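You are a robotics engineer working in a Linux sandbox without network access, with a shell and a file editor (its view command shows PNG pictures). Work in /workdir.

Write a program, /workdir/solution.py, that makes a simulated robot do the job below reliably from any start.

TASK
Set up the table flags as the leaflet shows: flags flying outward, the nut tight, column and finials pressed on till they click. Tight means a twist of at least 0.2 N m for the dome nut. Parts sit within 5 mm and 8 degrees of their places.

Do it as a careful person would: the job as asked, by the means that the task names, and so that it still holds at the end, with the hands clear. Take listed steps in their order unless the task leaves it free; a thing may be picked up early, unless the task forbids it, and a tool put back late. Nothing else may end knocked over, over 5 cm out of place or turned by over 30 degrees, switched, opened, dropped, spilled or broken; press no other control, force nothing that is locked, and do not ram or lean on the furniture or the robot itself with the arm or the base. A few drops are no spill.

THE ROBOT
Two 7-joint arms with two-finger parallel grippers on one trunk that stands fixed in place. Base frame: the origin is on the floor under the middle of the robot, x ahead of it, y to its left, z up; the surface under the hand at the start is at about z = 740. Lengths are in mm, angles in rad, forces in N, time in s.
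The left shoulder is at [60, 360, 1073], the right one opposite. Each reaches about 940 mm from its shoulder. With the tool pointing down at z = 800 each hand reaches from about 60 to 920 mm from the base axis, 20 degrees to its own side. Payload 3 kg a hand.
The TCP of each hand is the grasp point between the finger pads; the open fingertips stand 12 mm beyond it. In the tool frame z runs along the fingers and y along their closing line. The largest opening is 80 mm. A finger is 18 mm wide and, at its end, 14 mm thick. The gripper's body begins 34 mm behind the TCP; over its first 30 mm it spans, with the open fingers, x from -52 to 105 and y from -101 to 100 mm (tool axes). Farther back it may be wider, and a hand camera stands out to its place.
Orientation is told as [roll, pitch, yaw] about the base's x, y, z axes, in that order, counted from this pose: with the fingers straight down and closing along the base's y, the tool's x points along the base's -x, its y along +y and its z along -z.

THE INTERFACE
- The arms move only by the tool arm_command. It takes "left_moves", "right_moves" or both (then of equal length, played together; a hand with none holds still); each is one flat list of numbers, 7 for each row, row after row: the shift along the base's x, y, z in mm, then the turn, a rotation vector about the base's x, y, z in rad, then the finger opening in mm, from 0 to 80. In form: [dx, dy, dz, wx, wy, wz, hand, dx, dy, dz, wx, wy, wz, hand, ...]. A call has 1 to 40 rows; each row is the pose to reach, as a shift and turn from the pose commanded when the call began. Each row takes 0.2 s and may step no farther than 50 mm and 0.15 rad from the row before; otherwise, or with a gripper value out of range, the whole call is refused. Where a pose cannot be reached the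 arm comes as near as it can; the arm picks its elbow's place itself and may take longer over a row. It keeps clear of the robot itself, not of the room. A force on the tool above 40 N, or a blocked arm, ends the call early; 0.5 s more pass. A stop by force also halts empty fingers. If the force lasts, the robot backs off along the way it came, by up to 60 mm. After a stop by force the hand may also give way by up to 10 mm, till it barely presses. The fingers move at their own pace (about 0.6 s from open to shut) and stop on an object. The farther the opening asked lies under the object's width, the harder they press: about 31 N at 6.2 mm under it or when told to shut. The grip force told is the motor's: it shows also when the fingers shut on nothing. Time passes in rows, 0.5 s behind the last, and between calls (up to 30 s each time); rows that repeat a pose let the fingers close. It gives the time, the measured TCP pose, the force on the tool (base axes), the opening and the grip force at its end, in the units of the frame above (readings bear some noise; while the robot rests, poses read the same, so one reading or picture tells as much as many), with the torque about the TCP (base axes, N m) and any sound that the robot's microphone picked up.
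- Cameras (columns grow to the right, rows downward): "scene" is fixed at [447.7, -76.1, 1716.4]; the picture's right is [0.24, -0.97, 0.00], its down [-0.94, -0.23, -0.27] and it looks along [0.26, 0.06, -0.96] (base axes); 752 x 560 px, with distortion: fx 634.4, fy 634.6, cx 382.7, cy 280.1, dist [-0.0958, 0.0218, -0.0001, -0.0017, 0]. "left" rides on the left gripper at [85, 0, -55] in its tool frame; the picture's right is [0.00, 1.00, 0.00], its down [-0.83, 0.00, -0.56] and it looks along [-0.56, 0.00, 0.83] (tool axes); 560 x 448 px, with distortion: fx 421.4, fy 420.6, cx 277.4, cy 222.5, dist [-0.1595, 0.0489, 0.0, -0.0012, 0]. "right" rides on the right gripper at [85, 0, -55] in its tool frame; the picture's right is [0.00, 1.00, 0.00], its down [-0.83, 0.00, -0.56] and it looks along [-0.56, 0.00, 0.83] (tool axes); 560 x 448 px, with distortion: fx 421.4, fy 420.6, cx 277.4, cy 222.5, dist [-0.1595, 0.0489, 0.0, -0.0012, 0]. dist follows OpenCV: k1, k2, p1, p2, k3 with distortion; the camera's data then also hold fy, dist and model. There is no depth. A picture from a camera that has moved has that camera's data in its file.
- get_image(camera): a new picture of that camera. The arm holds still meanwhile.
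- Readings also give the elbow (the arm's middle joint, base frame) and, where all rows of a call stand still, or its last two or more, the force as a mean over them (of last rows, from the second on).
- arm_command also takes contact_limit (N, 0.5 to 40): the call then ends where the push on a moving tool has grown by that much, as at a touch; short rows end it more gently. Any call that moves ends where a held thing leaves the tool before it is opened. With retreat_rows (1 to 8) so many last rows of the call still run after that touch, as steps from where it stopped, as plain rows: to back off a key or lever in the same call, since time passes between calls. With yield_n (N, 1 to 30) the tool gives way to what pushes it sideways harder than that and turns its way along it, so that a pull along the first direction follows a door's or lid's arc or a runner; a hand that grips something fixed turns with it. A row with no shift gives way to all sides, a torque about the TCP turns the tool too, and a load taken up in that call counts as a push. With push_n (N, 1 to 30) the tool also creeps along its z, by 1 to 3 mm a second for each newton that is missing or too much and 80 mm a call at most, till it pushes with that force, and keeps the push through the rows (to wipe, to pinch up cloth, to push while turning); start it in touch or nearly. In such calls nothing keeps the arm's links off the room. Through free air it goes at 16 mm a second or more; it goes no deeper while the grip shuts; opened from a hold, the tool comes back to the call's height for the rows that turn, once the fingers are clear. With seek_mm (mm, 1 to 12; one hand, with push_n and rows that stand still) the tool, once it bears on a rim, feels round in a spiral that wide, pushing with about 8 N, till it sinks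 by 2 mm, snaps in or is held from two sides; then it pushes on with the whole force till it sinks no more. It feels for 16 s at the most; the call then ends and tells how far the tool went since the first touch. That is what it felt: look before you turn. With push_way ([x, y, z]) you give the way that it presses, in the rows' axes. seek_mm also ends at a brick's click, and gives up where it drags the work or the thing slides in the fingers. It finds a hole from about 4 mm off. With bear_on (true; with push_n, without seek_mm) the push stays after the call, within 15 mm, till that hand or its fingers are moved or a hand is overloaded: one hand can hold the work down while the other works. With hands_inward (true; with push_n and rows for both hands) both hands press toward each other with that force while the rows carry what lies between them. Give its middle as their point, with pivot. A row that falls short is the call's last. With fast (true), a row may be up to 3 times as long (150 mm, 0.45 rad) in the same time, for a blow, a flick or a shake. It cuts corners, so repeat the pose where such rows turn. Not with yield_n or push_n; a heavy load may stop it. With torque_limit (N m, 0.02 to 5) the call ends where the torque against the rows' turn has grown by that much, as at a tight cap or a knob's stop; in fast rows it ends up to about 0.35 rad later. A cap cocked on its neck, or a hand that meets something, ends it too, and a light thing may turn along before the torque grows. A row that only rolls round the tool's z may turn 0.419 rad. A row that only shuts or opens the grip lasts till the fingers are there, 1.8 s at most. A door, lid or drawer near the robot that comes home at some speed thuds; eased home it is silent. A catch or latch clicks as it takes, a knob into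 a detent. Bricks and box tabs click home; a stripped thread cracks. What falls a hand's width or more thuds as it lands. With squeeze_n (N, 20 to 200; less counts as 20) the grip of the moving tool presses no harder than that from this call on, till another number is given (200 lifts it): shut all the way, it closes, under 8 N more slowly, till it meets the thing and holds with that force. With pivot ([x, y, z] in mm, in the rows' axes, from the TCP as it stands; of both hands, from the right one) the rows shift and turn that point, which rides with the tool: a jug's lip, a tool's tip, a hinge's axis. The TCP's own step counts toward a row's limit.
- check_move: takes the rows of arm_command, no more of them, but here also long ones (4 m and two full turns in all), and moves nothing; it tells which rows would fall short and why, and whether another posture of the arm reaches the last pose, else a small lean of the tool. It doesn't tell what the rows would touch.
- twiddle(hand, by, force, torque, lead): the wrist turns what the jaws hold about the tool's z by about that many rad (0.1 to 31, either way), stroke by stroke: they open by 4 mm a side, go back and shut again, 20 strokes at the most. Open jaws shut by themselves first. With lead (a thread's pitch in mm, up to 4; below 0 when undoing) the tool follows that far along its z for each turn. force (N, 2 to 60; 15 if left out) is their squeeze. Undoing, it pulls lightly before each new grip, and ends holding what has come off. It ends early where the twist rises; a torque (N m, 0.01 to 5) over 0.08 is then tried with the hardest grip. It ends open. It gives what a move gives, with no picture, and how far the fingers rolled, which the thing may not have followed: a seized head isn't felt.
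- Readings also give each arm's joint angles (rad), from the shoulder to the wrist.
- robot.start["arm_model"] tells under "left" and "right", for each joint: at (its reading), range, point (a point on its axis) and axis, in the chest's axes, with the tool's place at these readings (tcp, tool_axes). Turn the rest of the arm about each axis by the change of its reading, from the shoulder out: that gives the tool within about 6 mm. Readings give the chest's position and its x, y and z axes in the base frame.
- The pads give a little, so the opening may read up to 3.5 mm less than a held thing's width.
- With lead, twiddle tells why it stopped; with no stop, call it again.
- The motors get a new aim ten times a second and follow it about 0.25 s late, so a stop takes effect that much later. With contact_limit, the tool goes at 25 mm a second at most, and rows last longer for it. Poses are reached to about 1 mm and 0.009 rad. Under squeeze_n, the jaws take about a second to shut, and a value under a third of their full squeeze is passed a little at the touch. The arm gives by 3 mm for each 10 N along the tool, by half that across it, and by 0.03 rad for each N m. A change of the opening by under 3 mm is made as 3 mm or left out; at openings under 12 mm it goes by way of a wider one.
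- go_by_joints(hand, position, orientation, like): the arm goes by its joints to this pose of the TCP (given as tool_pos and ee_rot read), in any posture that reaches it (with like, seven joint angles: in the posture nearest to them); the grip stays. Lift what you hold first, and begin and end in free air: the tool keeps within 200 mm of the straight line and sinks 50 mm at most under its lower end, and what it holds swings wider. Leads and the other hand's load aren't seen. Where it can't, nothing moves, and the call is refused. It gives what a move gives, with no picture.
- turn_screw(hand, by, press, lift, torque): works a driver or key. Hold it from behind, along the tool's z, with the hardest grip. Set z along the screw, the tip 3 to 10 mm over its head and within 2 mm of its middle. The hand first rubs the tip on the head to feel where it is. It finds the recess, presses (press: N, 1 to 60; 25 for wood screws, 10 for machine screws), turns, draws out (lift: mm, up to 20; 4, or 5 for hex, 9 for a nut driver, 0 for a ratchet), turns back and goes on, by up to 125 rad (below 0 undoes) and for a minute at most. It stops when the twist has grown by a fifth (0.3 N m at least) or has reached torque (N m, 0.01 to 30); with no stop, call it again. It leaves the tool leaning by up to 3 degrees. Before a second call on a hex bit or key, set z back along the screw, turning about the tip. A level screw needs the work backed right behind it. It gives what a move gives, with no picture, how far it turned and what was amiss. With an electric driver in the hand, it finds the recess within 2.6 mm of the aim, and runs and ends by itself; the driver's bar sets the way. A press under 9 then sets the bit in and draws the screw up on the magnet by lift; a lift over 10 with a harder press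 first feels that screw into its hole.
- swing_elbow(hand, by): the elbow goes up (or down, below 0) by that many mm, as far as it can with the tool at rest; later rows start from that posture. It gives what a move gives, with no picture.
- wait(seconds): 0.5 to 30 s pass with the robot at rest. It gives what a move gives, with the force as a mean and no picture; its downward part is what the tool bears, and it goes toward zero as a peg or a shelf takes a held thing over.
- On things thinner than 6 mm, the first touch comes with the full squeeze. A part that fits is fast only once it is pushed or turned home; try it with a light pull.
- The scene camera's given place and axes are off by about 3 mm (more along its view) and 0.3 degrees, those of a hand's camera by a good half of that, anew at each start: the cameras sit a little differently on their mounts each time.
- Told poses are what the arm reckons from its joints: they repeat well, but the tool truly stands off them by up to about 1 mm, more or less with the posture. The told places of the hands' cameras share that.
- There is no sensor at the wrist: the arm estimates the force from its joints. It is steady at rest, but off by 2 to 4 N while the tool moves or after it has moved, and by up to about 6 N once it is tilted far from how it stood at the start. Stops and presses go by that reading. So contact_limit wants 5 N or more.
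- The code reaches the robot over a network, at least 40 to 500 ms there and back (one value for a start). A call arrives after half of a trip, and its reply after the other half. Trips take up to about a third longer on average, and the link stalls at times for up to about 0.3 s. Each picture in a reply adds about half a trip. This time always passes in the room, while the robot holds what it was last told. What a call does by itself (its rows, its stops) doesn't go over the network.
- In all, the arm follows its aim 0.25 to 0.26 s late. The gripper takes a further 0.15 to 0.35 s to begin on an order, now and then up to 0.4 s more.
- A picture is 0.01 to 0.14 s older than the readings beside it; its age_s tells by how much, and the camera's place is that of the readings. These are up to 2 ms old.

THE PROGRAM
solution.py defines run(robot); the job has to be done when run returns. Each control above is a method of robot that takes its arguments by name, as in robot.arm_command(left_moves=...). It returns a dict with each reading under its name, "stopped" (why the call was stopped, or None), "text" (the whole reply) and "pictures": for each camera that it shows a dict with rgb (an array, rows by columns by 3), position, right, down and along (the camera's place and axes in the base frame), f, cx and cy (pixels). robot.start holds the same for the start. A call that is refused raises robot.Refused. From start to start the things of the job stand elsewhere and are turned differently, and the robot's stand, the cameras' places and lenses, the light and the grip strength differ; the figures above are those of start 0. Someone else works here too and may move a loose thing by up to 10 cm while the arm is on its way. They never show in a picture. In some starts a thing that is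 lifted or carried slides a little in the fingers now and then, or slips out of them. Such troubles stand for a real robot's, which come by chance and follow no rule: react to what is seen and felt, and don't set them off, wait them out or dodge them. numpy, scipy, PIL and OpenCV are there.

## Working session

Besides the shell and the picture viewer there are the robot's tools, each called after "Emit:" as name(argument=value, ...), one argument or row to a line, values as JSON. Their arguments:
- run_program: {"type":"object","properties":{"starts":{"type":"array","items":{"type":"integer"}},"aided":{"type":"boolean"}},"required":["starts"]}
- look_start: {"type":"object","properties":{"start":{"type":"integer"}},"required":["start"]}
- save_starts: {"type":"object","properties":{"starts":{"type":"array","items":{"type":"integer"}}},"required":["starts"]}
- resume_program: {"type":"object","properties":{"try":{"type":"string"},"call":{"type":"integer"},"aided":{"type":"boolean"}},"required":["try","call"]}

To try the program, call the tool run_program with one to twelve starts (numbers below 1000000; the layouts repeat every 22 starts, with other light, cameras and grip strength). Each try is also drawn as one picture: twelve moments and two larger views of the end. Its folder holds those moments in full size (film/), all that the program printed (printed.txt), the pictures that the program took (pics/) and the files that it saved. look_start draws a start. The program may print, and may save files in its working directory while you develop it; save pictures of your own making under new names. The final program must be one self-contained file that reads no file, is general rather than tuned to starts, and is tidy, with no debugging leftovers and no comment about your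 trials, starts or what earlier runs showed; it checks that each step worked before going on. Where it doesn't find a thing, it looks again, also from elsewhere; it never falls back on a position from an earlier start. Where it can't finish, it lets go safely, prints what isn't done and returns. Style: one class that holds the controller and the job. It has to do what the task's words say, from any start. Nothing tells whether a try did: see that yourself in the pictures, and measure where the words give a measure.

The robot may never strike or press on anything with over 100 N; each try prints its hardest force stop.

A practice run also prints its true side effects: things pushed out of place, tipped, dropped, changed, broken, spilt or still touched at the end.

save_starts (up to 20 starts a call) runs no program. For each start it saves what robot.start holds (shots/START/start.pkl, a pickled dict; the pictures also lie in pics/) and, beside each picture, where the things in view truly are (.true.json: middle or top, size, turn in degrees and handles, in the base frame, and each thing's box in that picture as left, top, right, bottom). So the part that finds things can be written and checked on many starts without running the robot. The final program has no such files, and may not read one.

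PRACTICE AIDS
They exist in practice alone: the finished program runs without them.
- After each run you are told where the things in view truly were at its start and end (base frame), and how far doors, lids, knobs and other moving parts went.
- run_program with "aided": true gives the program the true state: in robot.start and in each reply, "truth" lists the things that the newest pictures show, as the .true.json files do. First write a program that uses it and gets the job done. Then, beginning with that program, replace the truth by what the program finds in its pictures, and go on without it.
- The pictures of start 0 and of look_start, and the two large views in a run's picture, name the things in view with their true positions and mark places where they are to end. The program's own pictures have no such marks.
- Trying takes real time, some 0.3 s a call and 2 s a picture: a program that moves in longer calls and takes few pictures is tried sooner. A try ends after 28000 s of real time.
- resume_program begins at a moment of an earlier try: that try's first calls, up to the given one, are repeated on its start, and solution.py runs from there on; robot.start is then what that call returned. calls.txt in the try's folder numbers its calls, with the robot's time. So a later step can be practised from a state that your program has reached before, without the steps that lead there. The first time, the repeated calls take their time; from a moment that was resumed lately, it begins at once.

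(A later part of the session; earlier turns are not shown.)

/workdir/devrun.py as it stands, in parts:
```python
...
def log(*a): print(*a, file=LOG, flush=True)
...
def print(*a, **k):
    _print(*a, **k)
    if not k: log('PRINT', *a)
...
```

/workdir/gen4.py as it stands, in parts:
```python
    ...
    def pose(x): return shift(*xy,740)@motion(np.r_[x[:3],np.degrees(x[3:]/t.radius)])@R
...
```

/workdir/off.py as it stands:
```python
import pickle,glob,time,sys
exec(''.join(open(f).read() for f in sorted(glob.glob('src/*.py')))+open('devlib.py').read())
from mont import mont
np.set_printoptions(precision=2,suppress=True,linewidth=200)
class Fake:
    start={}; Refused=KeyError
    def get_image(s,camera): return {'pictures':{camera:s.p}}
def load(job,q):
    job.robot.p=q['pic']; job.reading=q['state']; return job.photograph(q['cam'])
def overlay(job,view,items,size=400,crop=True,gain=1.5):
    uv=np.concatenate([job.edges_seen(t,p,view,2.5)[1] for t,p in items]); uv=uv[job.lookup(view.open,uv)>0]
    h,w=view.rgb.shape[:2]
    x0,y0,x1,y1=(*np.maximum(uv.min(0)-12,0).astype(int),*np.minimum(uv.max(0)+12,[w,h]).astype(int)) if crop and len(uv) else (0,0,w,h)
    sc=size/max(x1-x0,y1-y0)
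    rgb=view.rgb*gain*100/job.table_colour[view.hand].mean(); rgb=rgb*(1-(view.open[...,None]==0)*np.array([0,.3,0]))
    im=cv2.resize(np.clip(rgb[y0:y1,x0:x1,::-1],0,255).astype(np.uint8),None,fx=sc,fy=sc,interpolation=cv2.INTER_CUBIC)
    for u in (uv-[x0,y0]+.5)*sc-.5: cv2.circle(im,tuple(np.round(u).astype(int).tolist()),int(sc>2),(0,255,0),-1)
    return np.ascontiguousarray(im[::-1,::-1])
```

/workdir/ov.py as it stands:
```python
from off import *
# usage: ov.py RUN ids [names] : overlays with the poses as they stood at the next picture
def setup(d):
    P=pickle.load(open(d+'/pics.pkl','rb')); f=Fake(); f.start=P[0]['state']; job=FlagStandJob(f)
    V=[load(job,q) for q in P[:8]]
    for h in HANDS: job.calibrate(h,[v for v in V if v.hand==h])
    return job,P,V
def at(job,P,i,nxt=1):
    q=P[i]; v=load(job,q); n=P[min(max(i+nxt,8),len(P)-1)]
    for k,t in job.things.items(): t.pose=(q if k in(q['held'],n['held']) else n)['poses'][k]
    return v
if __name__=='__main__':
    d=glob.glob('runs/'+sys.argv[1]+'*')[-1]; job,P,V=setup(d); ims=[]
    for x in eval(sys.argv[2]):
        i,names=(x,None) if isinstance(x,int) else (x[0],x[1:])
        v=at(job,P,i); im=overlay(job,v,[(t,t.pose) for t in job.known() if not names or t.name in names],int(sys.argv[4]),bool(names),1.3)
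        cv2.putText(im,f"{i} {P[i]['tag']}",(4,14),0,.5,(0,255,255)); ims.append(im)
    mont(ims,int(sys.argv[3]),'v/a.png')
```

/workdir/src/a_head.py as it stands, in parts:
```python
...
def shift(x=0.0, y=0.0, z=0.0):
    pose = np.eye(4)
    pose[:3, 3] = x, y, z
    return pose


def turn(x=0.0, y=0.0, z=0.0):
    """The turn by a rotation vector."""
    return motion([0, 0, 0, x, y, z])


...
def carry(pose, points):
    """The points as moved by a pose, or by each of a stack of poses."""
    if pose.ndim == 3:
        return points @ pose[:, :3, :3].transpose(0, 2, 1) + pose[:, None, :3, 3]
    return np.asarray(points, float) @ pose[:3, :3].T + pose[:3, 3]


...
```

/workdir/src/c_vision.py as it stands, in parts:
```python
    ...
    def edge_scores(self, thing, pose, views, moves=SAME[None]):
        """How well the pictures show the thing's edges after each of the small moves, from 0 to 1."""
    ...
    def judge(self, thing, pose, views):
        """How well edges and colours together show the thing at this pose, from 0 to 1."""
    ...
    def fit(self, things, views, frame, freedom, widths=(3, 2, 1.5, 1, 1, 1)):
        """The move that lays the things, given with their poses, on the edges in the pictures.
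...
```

Emit:
run_program(
  starts=[113,210,111,114,117,120,124,126],
  aided=true,
)

```text
start 113: the program ran to its end; ended at 2177 s after 1212 calls; force stops 0; side effects: none; picture: runs/044_start113/film.png
truly, at the start (base frame, mm): flag stand base middle [818.0, 111.0, 756.0], turned -21.0 degrees; two socket yoke middle [913.0, 304.0, 760.0], turned -103.0 degrees; flag pole middle [822.0, 359.0, 847.0], turned -58.0 degrees; blue flag middle [748.0, 373.0, 789.0], turned 123.0 degrees; flag pole middle [782.0, -36.0, 847.0], turned -81.0 degrees; red flag middle [736.0, -92.0, 789.0], turned -81.0 degrees; welcome sign middle [711.0, 344.0, 770.0], turned -57.0 degrees; square column middle [621.0, 205.0, 773.0], turned -58.0 degrees; dome nut middle [610.0, 88.0, 750.0], turned 108.0 degrees; spear finial middle [675.0, 188.0, 755.0], turned -56.0 degrees; spear finial middle [614.0, 160.0, 755.0], turned -168.0 degrees; flag holder middle [740.0, -86.0, 763.0], turned -81.0 degrees; flag holder middle [755.0, 372.0, 763.0], turned -57.0 degrees
truly, at the end (base frame, mm): flag stand base middle [740.0, 139.0, 756.0], turned -99.0 degrees; two socket yoke middle [617.0, -14.0, 760.0], turned -91.0 degrees; flag pole middle [822.0, 359.0, 847.0], turned -58.0 degrees; blue flag middle [748.0, 373.0, 789.0], turned 123.0 degrees; flag pole middle [782.0, -36.0, 847.0], turned -81.0 degrees; red flag middle [736.0, -92.0, 789.0], turned -81.0 degrees; welcome sign middle [711.0, 344.0, 770.0], turned -57.0 degrees; square column middle [631.0, 297.0, 773.0], turned 89.0 degrees; dome nut middle [610.0, 88.0, 750.0], turned 108.0 degrees; spear finial middle [675.0, 188.0, 755.0], turned -56.0 degrees; spear finial middle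 [614.0, 160.0, 755.0], turned -168.0 degrees
the column slipped out of the fingers
the column slipped out of the fingers
the column does not go in
the right arm fell short
the column does not rest where it was put
the column is not where it was
the base is not where it was
the column does not rest where it was put
the base slipped out of the fingers
the base is not where it was
the column does not rest where it was put
the column has slid in the fingers
the column does not rest where it was put
the base is not where it was
the column does not rest where it was put
Not done: the column is not fitted, the yoke is not fitted, the nut is not fitted, the left pole is not fitted, the right pole is not fitted, the left flag is not fitted, the right flag is not fitted, the left finial is not fitted, the right finial is not fitted, the sign is not fitted, the nut is not tight

start 210: the program ran to its end; ended at 1709 s after 524 calls; force stops 0; side effects: none; picture: runs/044_start210/film.png
truly, at the start (base frame, mm): flag stand base middle [767.0, -35.0, 756.0], turned 30.0 degrees; two socket yoke middle [592.0, -105.0, 760.0], turned 160.0 degrees; flag pole middle [802.0, 128.0, 847.0], turned -99.0 degrees; blue flag middle [757.0, 189.0, 789.0], turned 81.0 degrees; flag pole middle [802.0, -226.0, 847.0], turned -73.0 degrees; red flag middle [764.0, -288.0, 789.0], turned -73.0 degrees; welcome sign middle [710.0, 192.0, 770.0], turned -99.0 degrees; square column middle [615.0, 111.0, 773.0], turned -152.0 degrees; dome nut middle [833.0, -155.0, 750.0], turned 101.0 degrees; spear finial middle [643.0, 15.0, 755.0], turned 178.0 degrees; spear finial middle [655.0, -186.0, 755.0], turned 15.0 degrees; flag holder middle [761.0, 183.0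, 763.0], turned -99.0 degrees; grooved post middle [775.0, 481.0, 834.0], turned -90.0 degrees; flag holder middle [767.0, -282.0, 763.0], turned -73.0 degrees; leaflet middle [1023.0, 49.0, 873.0], turned -80.0 degrees; peg holder middle [775.0, 515.0, 760.0], turned -90.0 degrees
truly, at the end (base frame, mm): flag stand base middle [756.0, -8.0, 756.0], turned -107.0 degrees; two socket yoke middle [768.0, -11.0, 824.0], turned -107.0 degrees; flag pole middle [802.0, 128.0, 847.0], turned -99.0 degrees; blue flag middle [757.0, 189.0, 789.0], turned 81.0 degrees; flag pole middle [802.0, -226.0, 847.0], turned -73.0 degrees; red flag middle [764.0, -288.0, 789.0], turned -73.0 degrees; welcome sign middle [710.0, 192.0, 770.0], turned -99.0 degrees; square column middle [768.0, -11.0, 791.0], turned 163.0 degrees; dome nut middle [925.0, -136.0, 750.0], turned -92.0 degrees; spear finial middle [643.0, 15.0, 755.0], turned 178.0 degrees; spear finial middle [655.0, -186.0, 755.0], turned 15.0 degrees
the nut slipped out of the fingers
the column slipped out of the fingers
the yoke slipped out of the fingers
the yoke slipped out of the fingers
the yoke is not where it was
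no hand can move the nut
no hand can move the nut
no hand can move the nut
no hand can move the nut
no hand can move the nut
Not done: the nut is not fitted, the left pole is not fitted, the right pole is not fitted, the left flag is not fitted, the right flag is not fitted, the left finial is not fitted, the right finial is not fitted, the sign is not fitted, the nut is not tight

start 111: the program ran to its end; ended at 1360 s after 611 calls; force stops 0; side effects: none; picture: runs/044_start111/film.png
truly, at the start (base frame, mm): flag stand base middle [746.0, -20.0, 756.0], turned 102.0 degrees; two socket yoke middle [580.0, -274.0, 760.0], turned 100.0 degrees; flag pole middle [720.0, 171.0, 847.0], turned -105.0 degrees; blue flag middle [680.0, 235.0, 789.0], turned 75.0 degrees; flag pole middle [794.0, -219.0, 847.0], turned -96.0 degrees; red flag middle [735.0, -260.0, 789.0], turned -96.0 degrees; welcome sign middle [633.0, 242.0, 770.0], turned -105.0 degrees; square column middle [545.0, 179.0, 773.0], turned -52.0 degrees; dome nut middle [616.0, 77.0, 750.0], turned -18.0 degrees; spear finial middle [560.0, 49.0, 755.0], turned -106.0 degrees; spear finial middle [569.0, -16.0, 755.0], turned -89.0 degrees; flag holder middle [741.0, -256.0, 763.0], turned -96.0 degrees; flag holder middle [684.0, 229.0, 763.0], turned -105.0 degrees; thumb nut middle [655.0, 530.0, 748.0], turned -180.0 degrees; leaflet middle [1009.0, -44.0, 873.0], turned -84.0 degrees
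truly, at the end (base frame, mm): flag stand base middle [711.0, -34.0, 756.0], turned -91.0 degrees; two socket yoke middle [723.0, -35.0, 824.0], turned -91.0 degrees; flag pole middle [725.0, 31.0, 902.0], turned -123.0 degrees; blue flag middle [728.0, 93.0, 930.0], turned 88.0 degrees; flag pole middle [722.0, -100.0, 902.0], turned -79.0 degrees; red flag middle [721.0, -163.0, 930.0], turned -91.0 degrees; welcome sign middle [677.0, -33.0, 776.0], turned -91.0 degrees; square column middle [723.0, -35.0, 791.0], turned -91.0 degrees; dome nut middle [723.0, -35.0, 825.0], turned 37.0 degrees; spear finial middle [726.0, 53.0, 998.0], turned -140.0 degrees; spear finial middle [721.0, -122.0, 999.0], turned -46.0 degrees
the column slipped out of the fingers
the right pole slipped out of the fingers
the left finial slipped out of the fingers
The table flags are set up.

start 114: the program ran to its end; ended at 1306 s after 601 calls; force stops 0; side effects: none; picture: runs/044_start114/film.png
truly, at the start (base frame, mm): flag stand base middle [796.0, 69.0, 756.0], turned -169.0 degrees; two socket yoke middle [610.0, 0.0, 760.0], turned 92.0 degrees; flag pole middle [793.0, 288.0, 847.0], turned -61.0 degrees; blue flag middle [721.0, 307.0, 789.0], turned 119.0 degrees; flag pole middle [831.0, -113.0, 847.0], turned -118.0 degrees; red flag middle [761.0, -130.0, 789.0], turned -118.0 degrees; welcome sign middle [682.0, 280.0, 770.0], turned -61.0 degrees; square column middle [580.0, 232.0, 773.0], turned 140.0 degrees; dome nut middle [592.0, -89.0, 750.0], turned 91.0 degrees; spear finial middle [609.0, 93.0, 755.0], turned 85.0 degrees; spear finial middle [515.0, 58.0, 755.0], turned 119.0 degrees; flag holder middle [768.0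, -128.0, 763.0], turned -118.0 degrees; flag holder middle [727.0, 305.0, 763.0], turned -61.0 degrees
truly, at the end (base frame, mm): flag stand base middle [712.0, 92.0, 756.0], turned -122.0 degrees; two socket yoke middle [723.0, 86.0, 824.0], turned 58.0 degrees; flag pole middle [757.0, 141.0, 902.0], turned -92.0 degrees; blue flag middle [790.0, 194.0, 930.0], turned 58.0 degrees; flag pole middle [688.0, 30.0, 902.0], turned -130.0 degrees; red flag middle [655.0, -23.0, 930.0], turned -121.0 degrees; welcome sign middle [684.0, 111.0, 776.0], turned -122.0 degrees; square column middle [723.0, 86.0, 791.0], turned 148.0 degrees; dome nut middle [723.0, 86.0, 825.0], turned -11.0 degrees; spear finial middle [769.0, 160.0, 998.0], turned 21.0 degrees; spear finial middle [676.0, 12.0, 998.0], turned 120.0 degrees
the column slipped out of the fingers
the right pole slipped out of the fingers
the left finial slipped out of the fingers
The table flags are set up.

start 117: the program ran to its end; ended at 1426 s after 634 calls; force stops 0; side effects: none; picture: runs/044_start117/film.png
truly, at the start (base frame, mm): flag stand base middle [727.0, 16.0, 756.0], turned -90.0 degrees; two socket yoke middle [587.0, 58.0, 760.0], turned -30.0 degrees; flag pole middle [769.0, 209.0, 847.0], turned -97.0 degrees; blue flag middle [721.0, 267.0, 789.0], turned 83.0 degrees; flag pole middle [823.0, -144.0, 847.0], turned -73.0 degrees; red flag middle [785.0, -205.0, 789.0], turned -73.0 degrees; welcome sign middle [674.0, 268.0, 770.0], turned -97.0 degrees; square column middle [669.0, 379.0, 773.0], turned 56.0 degrees; dome nut middle [825.0, 45.0, 750.0], turned 99.0 degrees; spear finial middle [584.0, 151.0, 755.0], turned 6.0 degrees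; spear finial middle [634.0, -254.0, 755.0], turned -140.0 degrees; flag holder middle [725.0, 262.0, 763.0], turned -97.0 degrees; grooved post middle [775.0, 581.0, 834.0], turned -90.0 degrees; flag holder middle [788.0, -199.0, 763.0], turned -73.0 degrees; thumb nut middle [655.0, 580.0, 748.0], turned 180.0 degrees; grooved post middle [775.0, 646.0, 834.0], turned -90.0 degrees
truly, at the end (base frame, mm): flag stand base middle [711.0, 13.0, 756.0], turned -92.0 degrees; two socket yoke middle [722.0, 12.0, 824.0], turned -93.0 degrees; flag pole middle [725.0, 78.0, 902.0], turned -108.0 degrees; blue flag middle [730.0, 140.0, 930.0], turned 85.0 degrees; flag pole middle [719.0, -53.0, 902.0], turned -101.0 degrees; red flag middle [717.0, -116.0, 930.0], turned -92.0 degrees; welcome sign middle [676.0, 14.0, 776.0], turned -93.0 degrees; square column middle [723.0, 12.0, 791.0], turned -2.0 degrees; dome nut middle [723.0, 12.0, 825.0], turned 173.0 degrees; spear finial middle [726.0, 100.0, 998.0], turned -47.0 degrees; spear finial middle [718.0, -75.0, 998.0], turned -83.0 degrees
the column slipped out of the fingers
the right pole slipped out of the fingers
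the left finial slipped out of the fingers
The table flags are set up.

start 120: the program ran to its end; ended at 1626 s after 626 calls; force stops 0; side effects: none; picture: runs/044_start120/film.png
truly, at the start (base frame, mm): flag stand base middle [783.0, 95.0, 756.0], turned -55.0 degrees; two socket yoke middle [578.0, -57.0, 760.0], turned -94.0 degrees; flag pole middle [792.0, 244.0, 847.0], turned -110.0 degrees; blue flag middle [759.0, 311.0, 789.0], turned 70.0 degrees; flag pole middle [761.0, -66.0, 847.0], turned -65.0 degrees; red flag middle [732.0, -132.0, 789.0], turned -65.0 degrees; welcome sign middle [714.0, 323.0, 770.0], turned -110.0 degrees; square column middle [608.0, 345.0, 773.0], turned -141.0 degrees; dome nut middle [637.0, 155.0, 750.0], turned 128.0 degrees; spear finial middle [559.0, 34.0, 755.0], turned -23.0 degrees; spear finial middle [625.0, 64.0, 755.0], turned 85.0 degrees; flag holder middle [735.0, -126.0, 763.0], turned -65.0 degrees; flag holder middle [762.0, 305.0, 763.0], turned -110.0 degrees; thumb nut middle [655.0, 630.0, 748.0], turned 180.0 degrees
truly, at the end (base frame, mm): flag stand base middle [710.0, 69.0, 756.0], turned -106.0 degrees; two socket yoke middle [722.0, 65.0, 824.0], turned -106.0 degrees; flag pole middle [739.0, 128.0, 902.0], turned -121.0 degrees; blue flag middle [756.0, 188.0, 930.0], turned 74.0 degrees; flag pole middle [704.0, 2.0, 902.0], turned 134.0 degrees; red flag middle [686.0, -58.0, 930.0], turned -106.0 degrees; welcome sign middle [677.0, 78.0, 776.0], turned -106.0 degrees; square column middle [721.0, 65.0, 791.0], turned 164.0 degrees; dome nut middle [721.0, 65.0, 825.0], turned 20.0 degrees; spear finial middle [698.0, -19.0, 998.0], turned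 -6.0 degrees; spear finial middle [745.0, 149.0, 998.0], turned 25.0 degrees
the column slipped out of the fingers
the right pole slipped out of the fingers
the left finial slipped out of the fingers
The table flags are set up.

start 124: the program ran to its end; ended at 1487 s after 647 calls; force stops 0; side effects: none; picture: runs/044_start124/film.png
truly, at the start (base frame, mm): flag stand base middle [738.0, -10.0, 756.0], turned -90.0 degrees; two socket yoke middle [589.0, 23.0, 760.0], turned -80.0 degrees; flag pole middle [812.0, 155.0, 847.0], turned -111.0 degrees; blue flag middle [780.0, 224.0, 789.0], turned 69.0 degrees; flag pole middle [794.0, -195.0, 847.0], turned -94.0 degrees; red flag middle [736.0, -238.0, 789.0], turned -94.0 degrees; welcome sign middle [734.0, 236.0, 770.0], turned -111.0 degrees; square column middle [884.0, 10.0, 773.0], turned -92.0 degrees; dome nut middle [596.0, -274.0, 750.0], turned -102.0 degrees; spear finial middle [666.0, 90.0, 755.0], turned -90.0 degrees; spear finial middle [819.0, 23.0, 755.0], turned -14.0 degrees; flag holder middle [783.0, 217.0, 763.0], turned -111.0 degrees; flag holder middle [742.0, -234.0, 763.0], turned -94.0 degrees; thumb nut middle [655.0, 530.0, 748.0], turned 180.0 degrees
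truly, at the end (base frame, mm): flag stand base middle [710.0, -28.0, 756.0], turned -90.0 degrees; two socket yoke middle [722.0, -27.0, 824.0], turned -90.0 degrees; flag pole middle [722.0, 38.0, 902.0], turned -14.0 degrees; blue flag middle [723.0, 101.0, 930.0], turned 89.0 degrees; flag pole middle [722.0, -93.0, 902.0], turned -90.0 degrees; red flag middle [723.0, -156.0, 930.0], turned -89.0 degrees; welcome sign middle [675.0, -27.0, 776.0], turned -90.0 degrees; square column middle [722.0, -28.0, 791.0], turned 90.0 degrees; dome nut middle [722.0, -28.0, 825.0], turned -50.0 degrees; spear finial middle [722.0, 60.0, 998.0], turned -148.0 degrees; spear finial middle [722.0, -115.0, 998.0], turned 143.0 degrees
the column slipped out of the fingers
the left pole slipped out of the fingers
the left finial slipped out of the fingers
The table flags are set up.

start 126: the program ran to its end; ended at 1584 s after 658 calls; force stops 0; side effects: none; picture: runs/044_start126/film.png
truly, at the start (base frame, mm): flag stand base middle [765.0, 42.0, 756.0], turned -26.0 degrees; two socket yoke middle [601.0, 162.0, 760.0], turned 103.0 degrees; flag pole middle [832.0, 230.0, 847.0], turned -72.0 degrees; blue flag middle [764.0, 262.0, 789.0], turned 108.0 degrees; flag pole middle [774.0, -120.0, 847.0], turned -85.0 degrees; red flag middle [724.0, -172.0, 789.0], turned -85.0 degrees; welcome sign middle [721.0, 243.0, 770.0], turned -72.0 degrees; square column middle [546.0, 110.0, 773.0], turned 75.0 degrees; dome nut middle [559.0, -270.0, 750.0], turned -89.0 degrees; spear finial middle [742.0, 387.0, 755.0], turned -32.0 degrees; spear finial middle [863.0, -143.0, 755.0], turned -46.0 degrees; flag holder middle [729.0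, -167.0, 763.0], turned -85.0 degrees; flag holder middle [770.0, 259.0, 763.0], turned -72.0 degrees
truly, at the end (base frame, mm): flag stand base middle [710.0, 46.0, 756.0], turned -120.0 degrees; two socket yoke middle [720.0, 40.0, 824.0], turned -120.0 degrees; flag pole middle [754.0, 96.0, 902.0], turned -127.0 degrees; blue flag middle [785.0, 150.0, 930.0], turned 60.0 degrees; flag pole middle [687.0, -17.0, 902.0], turned -74.0 degrees; red flag middle [657.0, -72.0, 930.0], turned -118.0 degrees; welcome sign middle [681.0, 63.0, 776.0], turned -120.0 degrees; square column middle [720.0, 40.0, 791.0], turned 60.0 degrees; dome nut middle [720.0, 40.0, 825.0], turned -52.0 degrees; spear finial middle [765.0, 115.0, 998.0], turned -106.0 degrees; spear finial middle [676.0, -36.0, 998.0], turned 157.0 degrees
the column slipped out of the fingers
the left pole slipped out of the fingers
the left pole does not rest where it was put
the left finial slipped out of the fingers
The table flags are set up.
```

```bash
cd /workdir && grep -h "narrowing" runs/044*/log.txt | sed 's/.*-> //' | awk '{printf "%s ",$1} NR%2==0{printf "| "}'; echo; grep "press(.*finial.*32" runs/044_start111/log.txt | cut -c1-160; grep -n "" runs/044_start113/log.txt | sed -n '65,260p' | grep -v "locate(\(leaf\|left\|right\)\|refresh(\(left\|right\|sign\|nut\|yoke\)\|set_fingers\|feel(\|take_hold\|sweep" | cut -c1-210 | head -90
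```

```text
1.01 0.58 | 1.08 0.60 | 1.02 0.54 | 1.06 0.91 | 0.98 0.50 | 0.85 0.87 | 0.53 1.13 | 1.05 0.60 | 0.63 0.86 | 
    [532 p98 t1213] press(left, left finial, [725.7  49.7 982.1]/89, 32) -> True  [-1.0, 1.7, 15.1] 0.15 12.9 24.1 [726.8  52.1 996.7]
    [564 p103 t1267] press(right, right finial, [ 719.2 -118.6  982.2]/73, 32) -> True  [-0.2, -2.5, 13.0] -0.08 12.9 24.0 [ 720.1 -122.   998.1]
65:[62 p14 t155] install(column)
66:[62 p14 t155] pick(column, plan(left,0.5,tilt 0))
69:    [67 p15 t163] refresh(column, [rec]) -> True  column s=0.53 err [-0.4 -0.4  0. ] -0.4
71:    [69 p16 t165] refresh(column, [rec,rec]) -> True  column s=0.51 err [-0.4 -0.2 -0. ] -0.3
75:[72 p16 t170] insert(left, column, [0. 0. 0.]/90)
76:    [75 p17 t176] refit_grip(left, column, [rec]) -> False  column s=0.26 err [-0.2 -1.   0.3] 0.0 [-0.8, -0.5, -0.2] 0.05 19.5 43.5 [733.5  64.8 823.3]
77:    [77 p18 t178] refit_grip(left, column, [rec]) -> False  column s=0.27 err [-0.5 -0.3  0.5] -0.0 [-0.6, -0.1, -1.1] -0.04 19.5 42.9 [751.2 131.4 822.6]
78:    [77 p18 t178] refit_grip(left, column, [rec,rec]) -> False  column s=0.22 err [-0.6 -0.3  0.6] -0.0 [-0.6, -0.1, -1.1] -0.04 19.5 42.9 [751.2 131.4 822.6]
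79:    [77 p18 t178] refresh(base, [rec,rec]) -> True  base s=0.62 err [-1.  -1.1 -0. ] 0.3
80:    [72 p16 t170] line_up(left, column, [0. 0. 0.]/90) -> [740.6  97.8 758. ]/-15 1.8s [-0.6, -0.1, -1.1] -0.04 19.5 42.9 [751.2 131.4 822.6]
86:   ! 83 ["stopped in row 7 (left hand): the force on the tool changed by as much as was asked; the commanded pose now lies on the row's line, as far along as the tool got"]
88:    [77 p18 t178] lower(left, column, [740.6  97.8 758. ]/-15) -> 1.69  [-1.0, 1.1, -0.1] -0.01 19.5 43.1 [741.2  97.3 796.7]
89:SEATDROP column False
90:PRINT the column slipped out of the fingers
93:[89 p18 t199] survey()
104:    [115 p26 t255] locate(base, [rec,rec]) -> True 2.3s base s=0.66 err [-0.7 -0.2 -0. ] 0.2
116:[115 p26 t255] views_of([741.1  98.5 791. ], 155.79, [column])
119:    [115 p26 t255] find_again(column, [rec,rec]) -> True 27.2s column s=0.69 err [ 0.3 -0.1 -1. ] 0.2
120:[125 p28 t304] install(column)
121:[125 p28 t304] pick(column, plan(left,0.1,tilt 0))
124:    [128 p29 t323] refresh(column, [rec]) -> True  column s=0.47 err [ 0.7 -0.5 -1. ] 0.0
126:    [130 p30 t325] refresh(column, [rec,rec]) -> True  column s=0.44 err [ 0.8 -0.5 -1. ] -0.2
130:[133 p30 t330] insert(left, column, [ 0. -0.  0.]/90)
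131:    [135 p31 t332] refit_grip(left, column, [rec]) -> False  column s=0.30 err [-0.1 -0.3 -0.7] 0.2 [-0.6, -0.7, -0.6] -0.07 19.5 42.8 [731.9  65.8 822.3]
132:    [137 p32 t334] refit_grip(left, column, [rec]) -> False  column s=0.29 err [ 0.5 -0.4 -0.8] -0.8 [-0.6, -0.4, 0.1] -0.07 19.5 42.9 [749.5 131.6 822.1]
133:    [137 p32 t334] refit_grip(left, column, [rec,rec]) -> False  column s=0.25 err [ 0.3 -0.3 -0.6] -0.7 [-0.6, -0.4, 0.1] -0.07 19.5 42.9 [749.5 131.6 822.1]
134:    [137 p32 t334] refresh(base, [rec,rec]) -> True  base s=0.61 err [-1.   0.1 -0. ] 0.2
135:    [133 p30 t330] line_up(left, column, [ 0. -0.  0.]/90) -> [740.6  98.1 758. ]/-15 2.2s [-0.6, -0.4, 0.1] -0.07 19.5 42.9 [749.5 131.6 822.1]
136:   ! 138 ['stopped in row 11 (left hand): the held thing left the tool; the commanded pose is now the measured one']
137:PRINT the column slipped out of the fingers
140:[140 p32 t342] survey()
151:    [164 p40 t396] locate(base, [rec,rec]) -> True 4.5s base s=0.57 err [-0.7  0.5 -0. ] 0.2
163:[164 p40 t396] views_of([724.8 122.9 773.4], 155.79, [column])
166:    [164 p40 t396] find_again(column, [rec,rec]) -> True 21.5s column s=0.66 err [19.6 -5.8 -7. ] 0.1
167:[173 p42 t439] hold_out(column)
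168:[173 p42 t439] set_aside(column)
169:[173 p42 t439] pick(column, plan(left,8.9,tilt 100))
172:    [176 p43 t456] refresh(column, [rec]) -> True  column s=0.66 err [19.4 -6.  -7. ] -1.0
174:    [178 p44 t459] refresh(column, [rec,rec]) -> True  column s=0.67 err [19.5 -6.1 -7. ] -1.0
178:[181 p44 t463] put_down(left, column, [612.  270.  749.8]/-45)
179:   ! 185 ["stopped in row 12 (left hand): the force on the tool changed by as much as was asked; the commanded pose now lies on the row's line, as far along as the tool got"]
181:[185 p44 t472] let_go(left, 30, [627.7 269.6 800.2]/-180)
183:    [188 p45 t476] refresh(column, [rec]) -> True  column s=0.53 err [20.3 -1.  -0.2] -14.6
184:[188 p45 t476] hold_out(column)
185:[188 p45 t476] pick(column, plan(left,0.1,tilt 90))
188:    [190 p46 t477] refresh(column, [rec]) -> True  column s=0.53 err [20.9 -1.  -0.2] -2.1
190:    [192 p47 t480] refresh(column, [rec,rec]) -> True  column s=0.50 err [20.7 -1.2 -0.2] 10.3
194:[197 p47 t497] install(column)
195:[197 p47 t497] pick(column, plan(right,19.9,tilt 20))
198:    [200 p48 t504] refresh(column, [rec]) -> True  column s=0.25 err [ 0.5 -2.9 21.1] 0.2
200:    [202 p49 t506] refresh(column, [rec,rec]) -> True  column s=0.25 err [ 0.6 -2.9 21.1] 0.6
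204:[205 p49 t510] withdraw(left)
205:[227 p49 t548] insert(right, column, [0. 0. 0.]/90)
206:    [230 p50 t559] refit_grip(right, column, [rec]) -> False  column s=0.49 err [-1.2 -0.1 21.4] 0.5 [1.3, -0.1, 0.5] -0.06 19.9 42.8 [728.9  65.7 822.8]
207:    [232 p51 t561] refit_grip(right, column, [rec]) -> False  column s=0.53 err [-0.7  0.1 20.9] -0.1 [1.7, -6.6, 0.4] -0.15 19.9 43.6 [743.4 113.1 822.3]
208:    [232 p51 t561] refit_grip(right, column, [rec,rec]) -> False  column s=0.49 err [-0.7  0.2 20.9] -0.1 [1.7, -6.6, 0.4] -0.15 19.9 43.6 [743.4 113.1 822.3]
209:    [232 p51 t561] refresh(base, [rec,rec]) -> True  base s=0.36 err [ -6.6 -19.6  -0. ] -3.8
210:    [227 p49 t548] line_up(right, column, [0. 0. 0.]/90) -> [741.   98.3 758. ]/-15 2.5s [1.7, -6.6, 0.4] -0.15 19.9 43.6 [743.4 113.1 822.3]
214:   ! 236 ["stopped in row 6 (right hand): the force on the tool changed by as much as was asked; the commanded pose now lies on the row's line, as far along as the tool got"]
216:    [232 p51 t561] lower(right, column, [741.   98.3 758. ]/-15) -> 20.98  [1.3, -1.5, 0.2] 0.02 19.9 42.8 [738.4  99.6 815.5]
217:    [236 p51 t569] press(right, column, [741.   98.3 758. ]/-15, 8) -> False  [-2.5, -3.5, 17.1] -0.01 19.9 43.6 [738.4  99.5 815.4]
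218:    [248 p52 t578] refit_grip(right, column, [rec]) -> False  column s=0.55 err [-0.8 -0.7 21.1] 0.0 [-0.1, -1.3, 9.5] -0.02 19.9 43.1 [738.4  99.1 815.6]
220:   ! 250 ["stopped in row 2 (right hand): the force on the tool changed by as much as was asked; the commanded pose now lies on the row's line, as far along as the tool got"]
222:    [248 p52 t578] lower(right, column, [742.3  98.  758. ]/-15) -> 20.81  [2.9, -0.7, 3.4] -0.03 19.9 42.5 [738.4  98.1 815.3]
223:    [250 p52 t581] press(right, column, [742.3  98.  758. ]/-15, 8) -> False  [0.6, -4.4, 16.1] 0.02 19.9 43.5 [737.9  98.1 815.3]
224:    [261 p53 t589] refit_grip(right, column, [rec]) -> False  column s=0.55 err [-0.1 -0.9 21.2] 0.1 [0.7, -2.9, 8.8] 0.01 19.9 43.0 [739.1  97.9 815.7]
228:   ! 265 ["stopped in row 6 (right hand): the force on the tool changed by as much as was asked; the commanded pose now lies on the row's line, as far along as the tool got"]
230:    [261 p53 t589] lower(right, column, [739.8  98.6 758. ]/-15) -> 21.31  [1.0, 0.3, 0.5] -0.05 19.9 43.1 [737.   99.6 815.8]
231:    [265 p53 t594] press(right, column, [739.8  98.6 758. ]/-15, 8) -> False  [-1.9, -6.1, 23.0] -0.04 19.9 42.7 [736.7  99.5 815.8]
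232:    [280 p54 t605] refit_grip(right, column, [rec]) -> False  column s=0.57 err [-0.5 -0.3 20.9] 0.5 [-2.6, -4.9, 16.9] -0.06 19.9 43.1 [736.6  99.5 815.4]
233:   ! 281 ["stopped in row 2 (right hand): the force on the tool changed by as much as was asked; the commanded pose now lies on the row's line, as far along as the tool got"]
235:    [280 p54 t605] lower(right, column, [741.4  99.6 758. ]/-15) -> 20.81  [2.7, -0.3, 2.0] -0.1 19.9 43.3 [737.5 100.7 815.3]
236:    [281 p54 t607] press(right, column, [741.4  99.6 758. ]/-15, 8) -> False  [-4.3, -5.8, 25.3] -0.11 19.9 43.2 [738.3 101.4 815.3]
237:    [296 p55 t619] refit_grip(right, column, [rec]) -> False  column s=0.52 err [ 0.1 -0.7 21. ] -0.0 [-1.5, -3.4, 17.8] -0.09 19.9 43.3 [738.4 101.1 815.5]
241:   ! 300 ["stopped in row 5 (right hand): the force on the tool changed by as much as was asked; the commanded pose now lies on the row's line, as far along as the tool got"]
243:    [296 p55 t619] lower(right, column, [740.7  97.1 758. ]/-15) -> 20.83  [0.3, -0.3, 1.9] -0.04 19.9 42.6 [738.1  99.2 815.3]
244:    [300 p55 t624] press(right, column, [740.7  97.1 758. ]/-15, 8) -> False  [-5.9, -4.5, 29.8] -0.09 19.9 42.8 [739.6 100.7 815.1]
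245:    [318 p56 t637] refit_grip(right, column, [rec]) -> False  column s=0.55 err [ 0.1 -0.6 21.1] 0.3 [0.4, 1.7, 18.5] -0.05 19.9 43.1 [739.3 100.1 815.2]
246:    [320 p57 t639] refit_grip(right, column, [rec]) -> False  column s=0.49 err [ 0.3 -0.4 20.8] -0.1 [2.9, 3.0, 8.3] -0.21 19.9 43.1 [728.6  65.3 814.9]
247:    [323 p58 t643] refit_grip(right, column, [rec]) -> False  column s=0.55 err [-0.6  0.5 21.2] 0.0 [-2.1, -5.4, 1.3] 0.02 19.9 43.2 [742.6 113.3 822.4]
248:    [323 p58 t643] refit_grip(right, column, [rec,rec]) -> False  column s=0.54 err [-0.7  0.5 21.4] 0.1 [-2.1, -5.4, 1.3] 0.02 19.9 43.2 [742.6 113.3 822.4]
249:    [323 p58 t643] refresh(base, [rec,rec]) -> True  base s=0.34 err [ -3.9 -18.5  -0. ] -0.6
250:    [318 p56 t637] line_up(right, column, [0. 0. 0.]/90) -> [743.9 101.1 758. ]/-12 1.9s [-2.1, -5.4, 1.3] 0.02 19.9 43.2 [742.6 113.3 822.4]
254:   ! 327 ["stopped in row 7 (right hand): the force on the tool changed by as much as was asked; the commanded pose now lies on the row's line, as far along as the tool got"]
256:    [323 p58 t643] lower(right, column, [743.9 101.1 758. ]/-12) -> 21.04  [0.7, 0.9, 0.6] -0.12 19.9 42.9 [741.4 101.8 815.1]
257:    [327 p58 t651] press(right, column, [743.9 101.1 758. ]/-12, 8) -> False  [-3.7, -3.3, 17.4] -0.14 19.9 43.3 [741.6 102.5 815. ]
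258:    [340 p59 t660] refit_grip(right, column, [rec]) -> False  column s=0.55 err [-0.5 -0.2 20.7] -0.2 [2.3, 0.2, 9.6] -0.13 19.9 43.1 [741.7 102.3 814.8]
```

```bash
cd /workdir && grep -n "" runs/044_start113/log.txt | sed -n '260,2000p' | grep "PRINT\|find_again\|pick(\|put_down\|refresh(column\|(base, \[rec" | cut -c1-170 | head -75; python3 ov.py 044_start113 "[(40,'column'),(41,'column'),(42,'column'),(45,'column'),(47,'column'),(49,'column')]" 3 400
```

```text
287:    [417 p65 t727] refresh(base, [rec,rec]) -> True  base s=0.32 err [ -4.2 -19.8  -0. ] -0.4
315:PRINT the column does not go in
318:PRINT the right arm fell short
321:    [496 p71 t812] locate(base, [rec,rec]) -> True 3.2s base s=0.67 err [ 0.  -1.1 -0. ] -0.2
323:[496 p71 t812] pick(column, plan(right,3.9,tilt 15))
324:[496 p71 t812] put_down(right, column, [630. 240. 740.]/45)
329:    [502 p72 t832] refresh(column, [rec]) -> False  column s=0.13 err [-1.  0.  0.] 0.0
330:PRINT the column does not rest where it was put
342:    [533 p80 t903] locate(base, [rec,rec]) -> True 2.2s base s=0.71 err [-0.8 -0.4 -0. ] 0.2
357:    [533 p80 t903] find_again(column, [rec,rec]) -> True 32.5s column s=0.29 err [-0.4 -0.8 18. ] 2.3
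359:[542 p82 t943] pick(base, plan(left,0.2,tilt 0))
362:    [545 p83 t974] refresh(base, [rec]) -> True  base s=0.57 err [-1.   0.1 -0. ] 0.3
364:    [547 p84 t976] refresh(base, [rec,rec]) -> True  base s=0.58 err [-1.2 -0.9 -0. ] 0.2
368:[550 p84 t981] put_down(left, base, [730.  102.9 740. ]/-105, 804.00)
373:    [555 p85 t989] refresh(base, [rec]) -> True  base s=0.58 err [-1.1 -0.2 -0. ] 0.0
375:[555 p85 t989] pick(column, plan(left,0.4,tilt 0))
378:    [559 p86 t995] refresh(column, [rec]) -> False  column s=0.10 err [-0.4 -0.8 18. ] 2.3
379:PRINT the column is not where it was
391:    [585 p94 t1050] locate(base, [rec,rec]) -> True 3.1s base s=0.71 err [-0.6  0.5 -0. ] -0.0
406:    [585 p94 t1050] find_again(column, [rec,rec]) -> True 39.5s column s=0.29 err [ 0.  -0.4 18. ] 0.7
408:[595 p96 t1094] pick(column, plan(left,6.4,tilt 20))
411:    [598 p97 t1130] refresh(column, [rec]) -> True  column s=0.17 err [-0.7 -0.4 18. ] 0.8
413:    [600 p98 t1132] refresh(column, [rec,rec]) -> True  column s=0.14 err [-1.  -0.6 18. ] -2.0
421:    [609 p100 t1146] refresh(base, [rec,rec]) -> True  base s=0.32 err [-10.3 -37.2  -0. ] -5.9
463:    [703 p107 t1232] refresh(base, [rec,rec]) -> False  base s=0.16 err [-10.3 -37.2  -0. ] -5.9
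464:PRINT the base is not where it was
467:    [707 p109 t1243] locate(base, [rec,rec]) -> True 2.1s base s=0.67 err [-0.7 -0.1 -0. ] -0.2
469:[707 p109 t1243] pick(column, plan(left,0.2,tilt 24))
470:[707 p109 t1243] put_down(left, column, [630. 300. 740.]/0)
475:    [713 p110 t1257] refresh(column, [rec]) -> False  column s=0.05 err [-5.  5.  0.] 0.0
476:PRINT the column does not rest where it was put
488:    [738 p118 t1312] locate(base, [rec,rec]) -> True 2.8s base s=0.71 err [-0.7  0.5  0. ] -0.3
503:    [738 p118 t1312] find_again(column, [rec,rec]) -> True 35.6s column s=0.29 err [-0.3 -0.3 20.4] -0.5
505:[747 p120 t1350] pick(base, plan(left,0.2,tilt 0))
508:    [751 p121 t1387] refresh(base, [rec]) -> True  base s=0.61 err [-0.7 -0.2 -0. ] -0.3
510:    [753 p122 t1389] refresh(base, [rec,rec]) -> True  base s=0.54 err [-0.9  0.2 -0. ] -0.3
514:[756 p122 t1394] put_down(left, base, [730.  102.9 740. ]/-105, 804.00)
516:PRINT the base slipped out of the fingers
530:    [783 p130 t1452] locate(base, [rec,rec]) -> True 4.9s base s=0.70 err [-0.7 -0.  -0. ] -0.2
542:    [783 p130 t1452] refresh(column, [rec,rec]) -> True  column s=0.24 err [-0.3  0.3 20.4] -1.2
544:[783 p130 t1452] pick(base, plan(left,0.2,tilt 0))
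547:    [791 p131 t1487] refresh(base, [rec]) -> True  base s=0.64 err [-0.8 -0.8 -0. ] -0.3
549:    [793 p132 t1489] refresh(base, [rec,rec]) -> True  base s=0.60 err [-1.  -0.8 -0. ] -0.3
553:[796 p132 t1494] put_down(left, base, [730.  102.9 740. ]/-105, 804.00)
558:    [801 p133 t1502] refresh(base, [rec]) -> True  base s=0.60 err [-0.8 -0.1 -0. ] -0.0
560:[801 p133 t1502] pick(column, plan(left,0.1,tilt 0))
563:    [806 p134 t1508] refresh(column, [rec]) -> True  column s=0.30 err [-0.2 -0.2 20.4] -0.1
565:    [808 p135 t1511] refresh(column, [rec,rec]) -> True  column s=0.30 err [-0.1 -0.1 20.4] 0.1
573:    [817 p137 t1525] refresh(base, [rec,rec]) -> True  base s=0.40 err [ -8.9 -33.7  -0. ] -6.0
615:    [889 p144 t1594] refresh(base, [rec,rec]) -> False  base s=0.21 err [ -9.9 -36.7  -0. ] -6.0
616:PRINT the base is not where it was
619:    [893 p146 t1605] locate(base, [rec,rec]) -> True 1.6s base s=0.68 err [-0.4 -0.6 -0. ] 0.5
621:[893 p146 t1605] pick(column, plan(left,0.1,tilt 0))
622:[893 p146 t1605] put_down(left, column, [630. 300. 740.]/0)
627:    [899 p147 t1617] refresh(column, [rec]) -> False  column s=0.07 err [-5.  4.  0.] 0.0
628:PRINT the column does not rest where it was put
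640:    [924 p155 t1672] locate(base, [rec,rec]) -> True 5.9s base s=0.72 err [-0.2 -0.3 -0. ] 0.3
655:    [924 p155 t1672] find_again(column, [rec,rec]) -> True 45.6s column s=0.32 err [-0.8 -0.3 20.9] -0.4
657:[934 p157 t1719] pick(base, plan(left,0.2,tilt 0))
660:    [938 p158 t1757] refresh(base, [rec]) -> True  base s=0.63 err [-0.7 -1.  -0. ] 0.4
662:    [940 p159 t1759] refresh(base, [rec,rec]) -> True  base s=0.61 err [-0.6 -1.  -0. ] 0.4
666:[943 p159 t1764] put_down(left, base, [730.  102.9 740. ]/-105, 804.00)
671:    [948 p160 t1772] refresh(base, [rec]) -> True  base s=0.60 err [-0.6 -0.8 -0. ] 0.1
673:[948 p160 t1772] pick(column, plan(left,0.1,tilt 0))
676:    [953 p161 t1780] refresh(column, [rec]) -> True  column s=0.33 err [-1.  -0.3 20.9] -0.3
678:    [955 p162 t1782] refresh(column, [rec,rec]) -> True  column s=0.32 err [-1.1 -0.4 20.9] -0.3
686:    [964 p164 t1797] refresh(base, [rec,rec]) -> True  base s=0.41 err [-10.7 -34.3  -0. ] -6.0
727:PRINT the column has slid in the fingers
730:    [1057 p171 t1888] locate(base, [rec,rec]) -> True 1.6s base s=0.55 err [-1.1 -2.7 -0. ] 0.0
732:[1057 p171 t1888] pick(column, plan(left,0.1,tilt 6))
733:[1057 p171 t1888] put_down(left, column, [630. 300. 740.]/0)
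738:    [1063 p172 t1901] refresh(column, [rec]) -> False  column s=0.09 err [0. 0. 0.] 0.0
739:PRINT the column does not rest where it was put
751:    [1087 p180 t1954] locate(base, [rec,rec]) -> True 5.2s base s=0.70 err [-0.9  0.3  0. ] -0.0
766:    [1087 p180 t1954] find_again(column, [rec,rec]) -> True 48.4s column s=0.28 err [ 0.1 -0.9 20.5] -0.4
```

View /workdir/v/a.png

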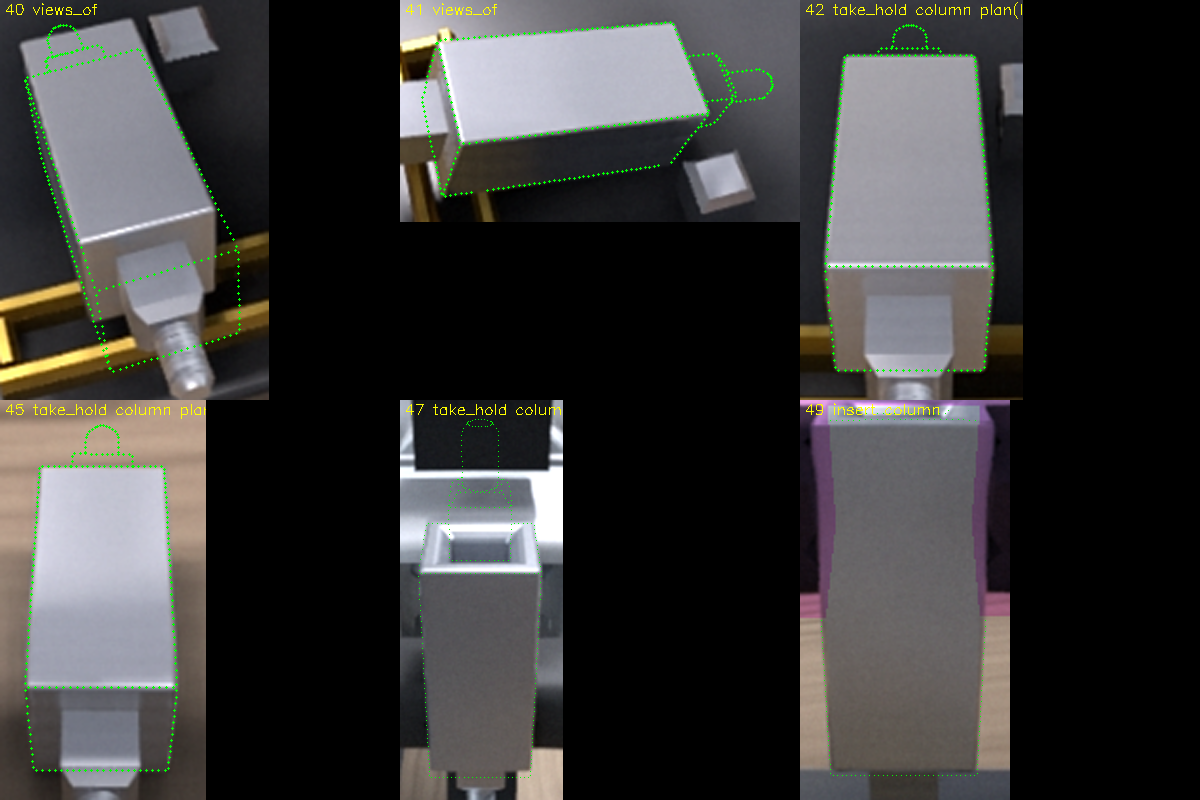

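```bash
cd /workdir && cat > twin.py <<'E'
from ov import *
import re
from multiprocessing import Pool
W={'column':22.3,'nut':5.85,'finial':14.5,'sign':18,'yoke':5.75}
def one(f):
    L=re.findall(r'p(\d+) t\d+\] find_again\(([\w ]+),.*True.*s=(\S+) err (\[.*?\])',open(f).read()); out=[]
    L=[l for l in L if l[1].split()[-1] in W]
    if not L: return out
    d=f[:-8]
    try: job,P,V=setup(d)
    except Exception: return out
    for p,name,s,err in L:
        p=int(p)
        if p+2>=len(P) or P[p+2]['poses'][name] is None or 'views_of' not in P[p+1]['tag']: continue
        t=job.things[name]; vs=[at(job,P,i,p+2-i) for i in (p,p+1)]; pose=t.pose; t.pose=None; r=[]
        for q in (pose,pose@shift(z=2*W[t.kind])@turn(x=180)):
            q=job.fit([(t,q)],vs,shift(*carry(q,t.middle)),(3,3,3,5,5,5))@q; r.append(job.judge(t,q,vs)); r.append(job.edge_scores(t,q,vs)[0])
        out.append(f"{t.kind:6} {d[5:]:13} p{p} up{pose[2,2]:5.2f} judge {r[0]:.2f}/{r[2]:.2f} edge {r[1]:.2f}/{r[3]:.2f} err {norm(np.array(err[1:-1].split(),float)):.0f} {'<<<' if r[2]>r[0]-.03 else ''}")
    return out
if __name__=='__main__':
    R=sorted(sum(Pool(2).map(one,sorted(glob.glob('runs/0[2-4]*/log.txt'))),[]))
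    print(len(R)); print('\n'.join(r for r in R if '<<<' in r or ('up 1.0' not in r and r[:4] in('colu','nut ','sign'))))
E
export OMP_NUM_THREADS=1 OPENBLAS_NUM_THREADS=1; python3 twin.py
python3 - <<'E'
import glob,re,numpy as np
R=[]
for f in glob.glob('/workdir/runs/0[2-4]*/log.txt'):
    for m in re.finditer(r'(refresh|locate)\(base, (\[[rec,]*\])\) -> \w+ .*?s=(\S+) err \[(.*?)\]',open(f).read()):
        R.append((float(m[3]),np.linalg.norm(np.array(m[4].split(),float))))
R=np.array(R); g=R[R[:,1]<4,0]; b=R[R[:,1]>=4]
print(len(g),np.sort(g)[:25],np.percentile(g,[1,5,50])); print(np.round(b[np.argsort(-b[:,0])][:20],2).tolist())
E
```

```text
90
column 027_start113  p41 up-0.00 judge 0.57/0.25 edge 0.57/0.39 err 0 
column 027_start117  p18 up-0.00 judge 0.65/0.33 edge 0.65/0.51 err 1 
column 027_start117  p33 up 0.00 judge 0.60/0.52 edge 0.60/0.52 err 1 
column 028_start118  p18 up-0.00 judge 0.53/0.19 edge 0.53/0.37 err 1 
column 030_start118  p18 up-0.90 judge 0.39/0.11 edge 0.39/0.14 err 20 
column 030_start118  p28 up 0.01 judge 0.65/0.25 edge 0.65/0.48 err 1 
column 030_start126  p22 up-0.51 judge 0.70/0.23 edge 0.70/0.39 err 2 
column 030_start126  p36 up-0.00 judge 0.61/0.17 edge 0.61/0.47 err 2 
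column 031_start122  p24 up-0.00 judge 0.59/0.28 edge 0.59/0.44 err 1 
column 032_start112  p21 up-0.00 judge 0.60/0.40 edge 0.60/0.47 err 1 
column 042_start122  p41 up 1.00 judge 0.51/0.54 edge 0.51/0.54 err 2 <<<
column 042_start210  p40 up 1.00 judge 0.49/0.55 edge 0.49/0.55 err 2 <<<
column 044_start111  p24 up 1.00 judge 0.53/0.54 edge 0.53/0.54 err 1 <<<
column 044_start113  p118 up 1.00 judge 0.22/0.20 edge 0.22/0.54 err 20 <<<
column 044_start113  p26 up 1.00 judge 0.57/0.60 edge 0.57/0.60 err 1 <<<
column 044_start113  p40 up-0.27 judge 0.53/0.66 edge 0.57/0.66 err 22 <<<
column 044_start114  p23 up 1.00 judge 0.57/0.60 edge 0.57/0.60 err 1 <<<
column 044_start120  p23 up 1.00 judge 0.56/0.58 edge 0.56/0.58 err 1 <<<
column 044_start124  p29 up 1.00 judge 0.55/0.55 edge 0.55/0.55 err 2 <<<
column 044_start126  p23 up 1.00 judge 0.57/0.55 edge 0.57/0.55 err 2 <<<
column 044_start210  p35 up 1.00 judge 0.50/0.57 edge 0.50/0.57 err 2 <<<
nut    028_start117  p21 up-0.75 judge 0.30/0.23 edge 0.30/0.23 err 7 
nut    028_start117  p32 up-0.59 judge 0.26/0.24 edge 0.26/0.24 err 7 <<<
nut    028_start117  p43 up-0.59 judge 0.27/0.18 edge 0.27/0.18 err 7 
nut    028_start117  p77 up-0.59 judge 0.33/0.27 edge 0.33/0.27 err 4 
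nut    031_start111  p31 up-0.59 judge 0.35/0.13 edge 0.35/0.25 err 1 
nut    031_start112  p43 up 1.00 judge 0.29/0.28 edge 0.29/0.28 err 1 <<<
nut    031_start114  p31 up-0.06 judge 0.33/0.28 edge 0.33/0.28 err 6 
nut    031_start114  p42 up 0.01 judge 0.30/0.16 edge 0.30/0.25 err 1 
nut    034_start124  p37 up-0.00 judge 0.30/0.19 edge 0.30/0.29 err 2 
nut    038_start112  p41 up 1.00 judge 0.31/0.29 edge 0.31/0.29 err 1 <<<
nut    044_start210  p18 up-0.97 judge 0.56/0.59 edge 0.56/0.59 err 1 <<<
sign   031_start110  p83 up-0.00 judge 0.76/0.59 edge 0.76/0.76 err 1 
sign   034_start113  p93 up-0.00 judge 0.83/0.65 edge 0.83/0.84 err 0 
sign   038_start207  p85 up-0.00 judge 0.71/0.56 edge 0.71/0.72 err 1 
1292 [0.33 0.34 0.34 0.37 0.38 0.38 0.39 0.39 0.39 0.39 0.4  0.4  0.4  0.4
 0.41 0.41 0.41 0.41 0.42 0.43 0.43 0.44 0.45 0.45 0.45] [0.4  0.5  0.64]
[[0.47, 10.36], [0.47, 5.19], [0.41, 35.93], [0.4, 34.86], [0.4, 34.69], [0.36, 20.68], [0.34, 18.91], [0.32, 20.24], [0.32, 38.6], [0.22, 36.88], [0.21, 38.01], [0.16, 38.6], [0.02, 92.65], [0.02, 84.2], [0.01, 67.7], [0.01, 88.55], [0.0, 80.55]]
```

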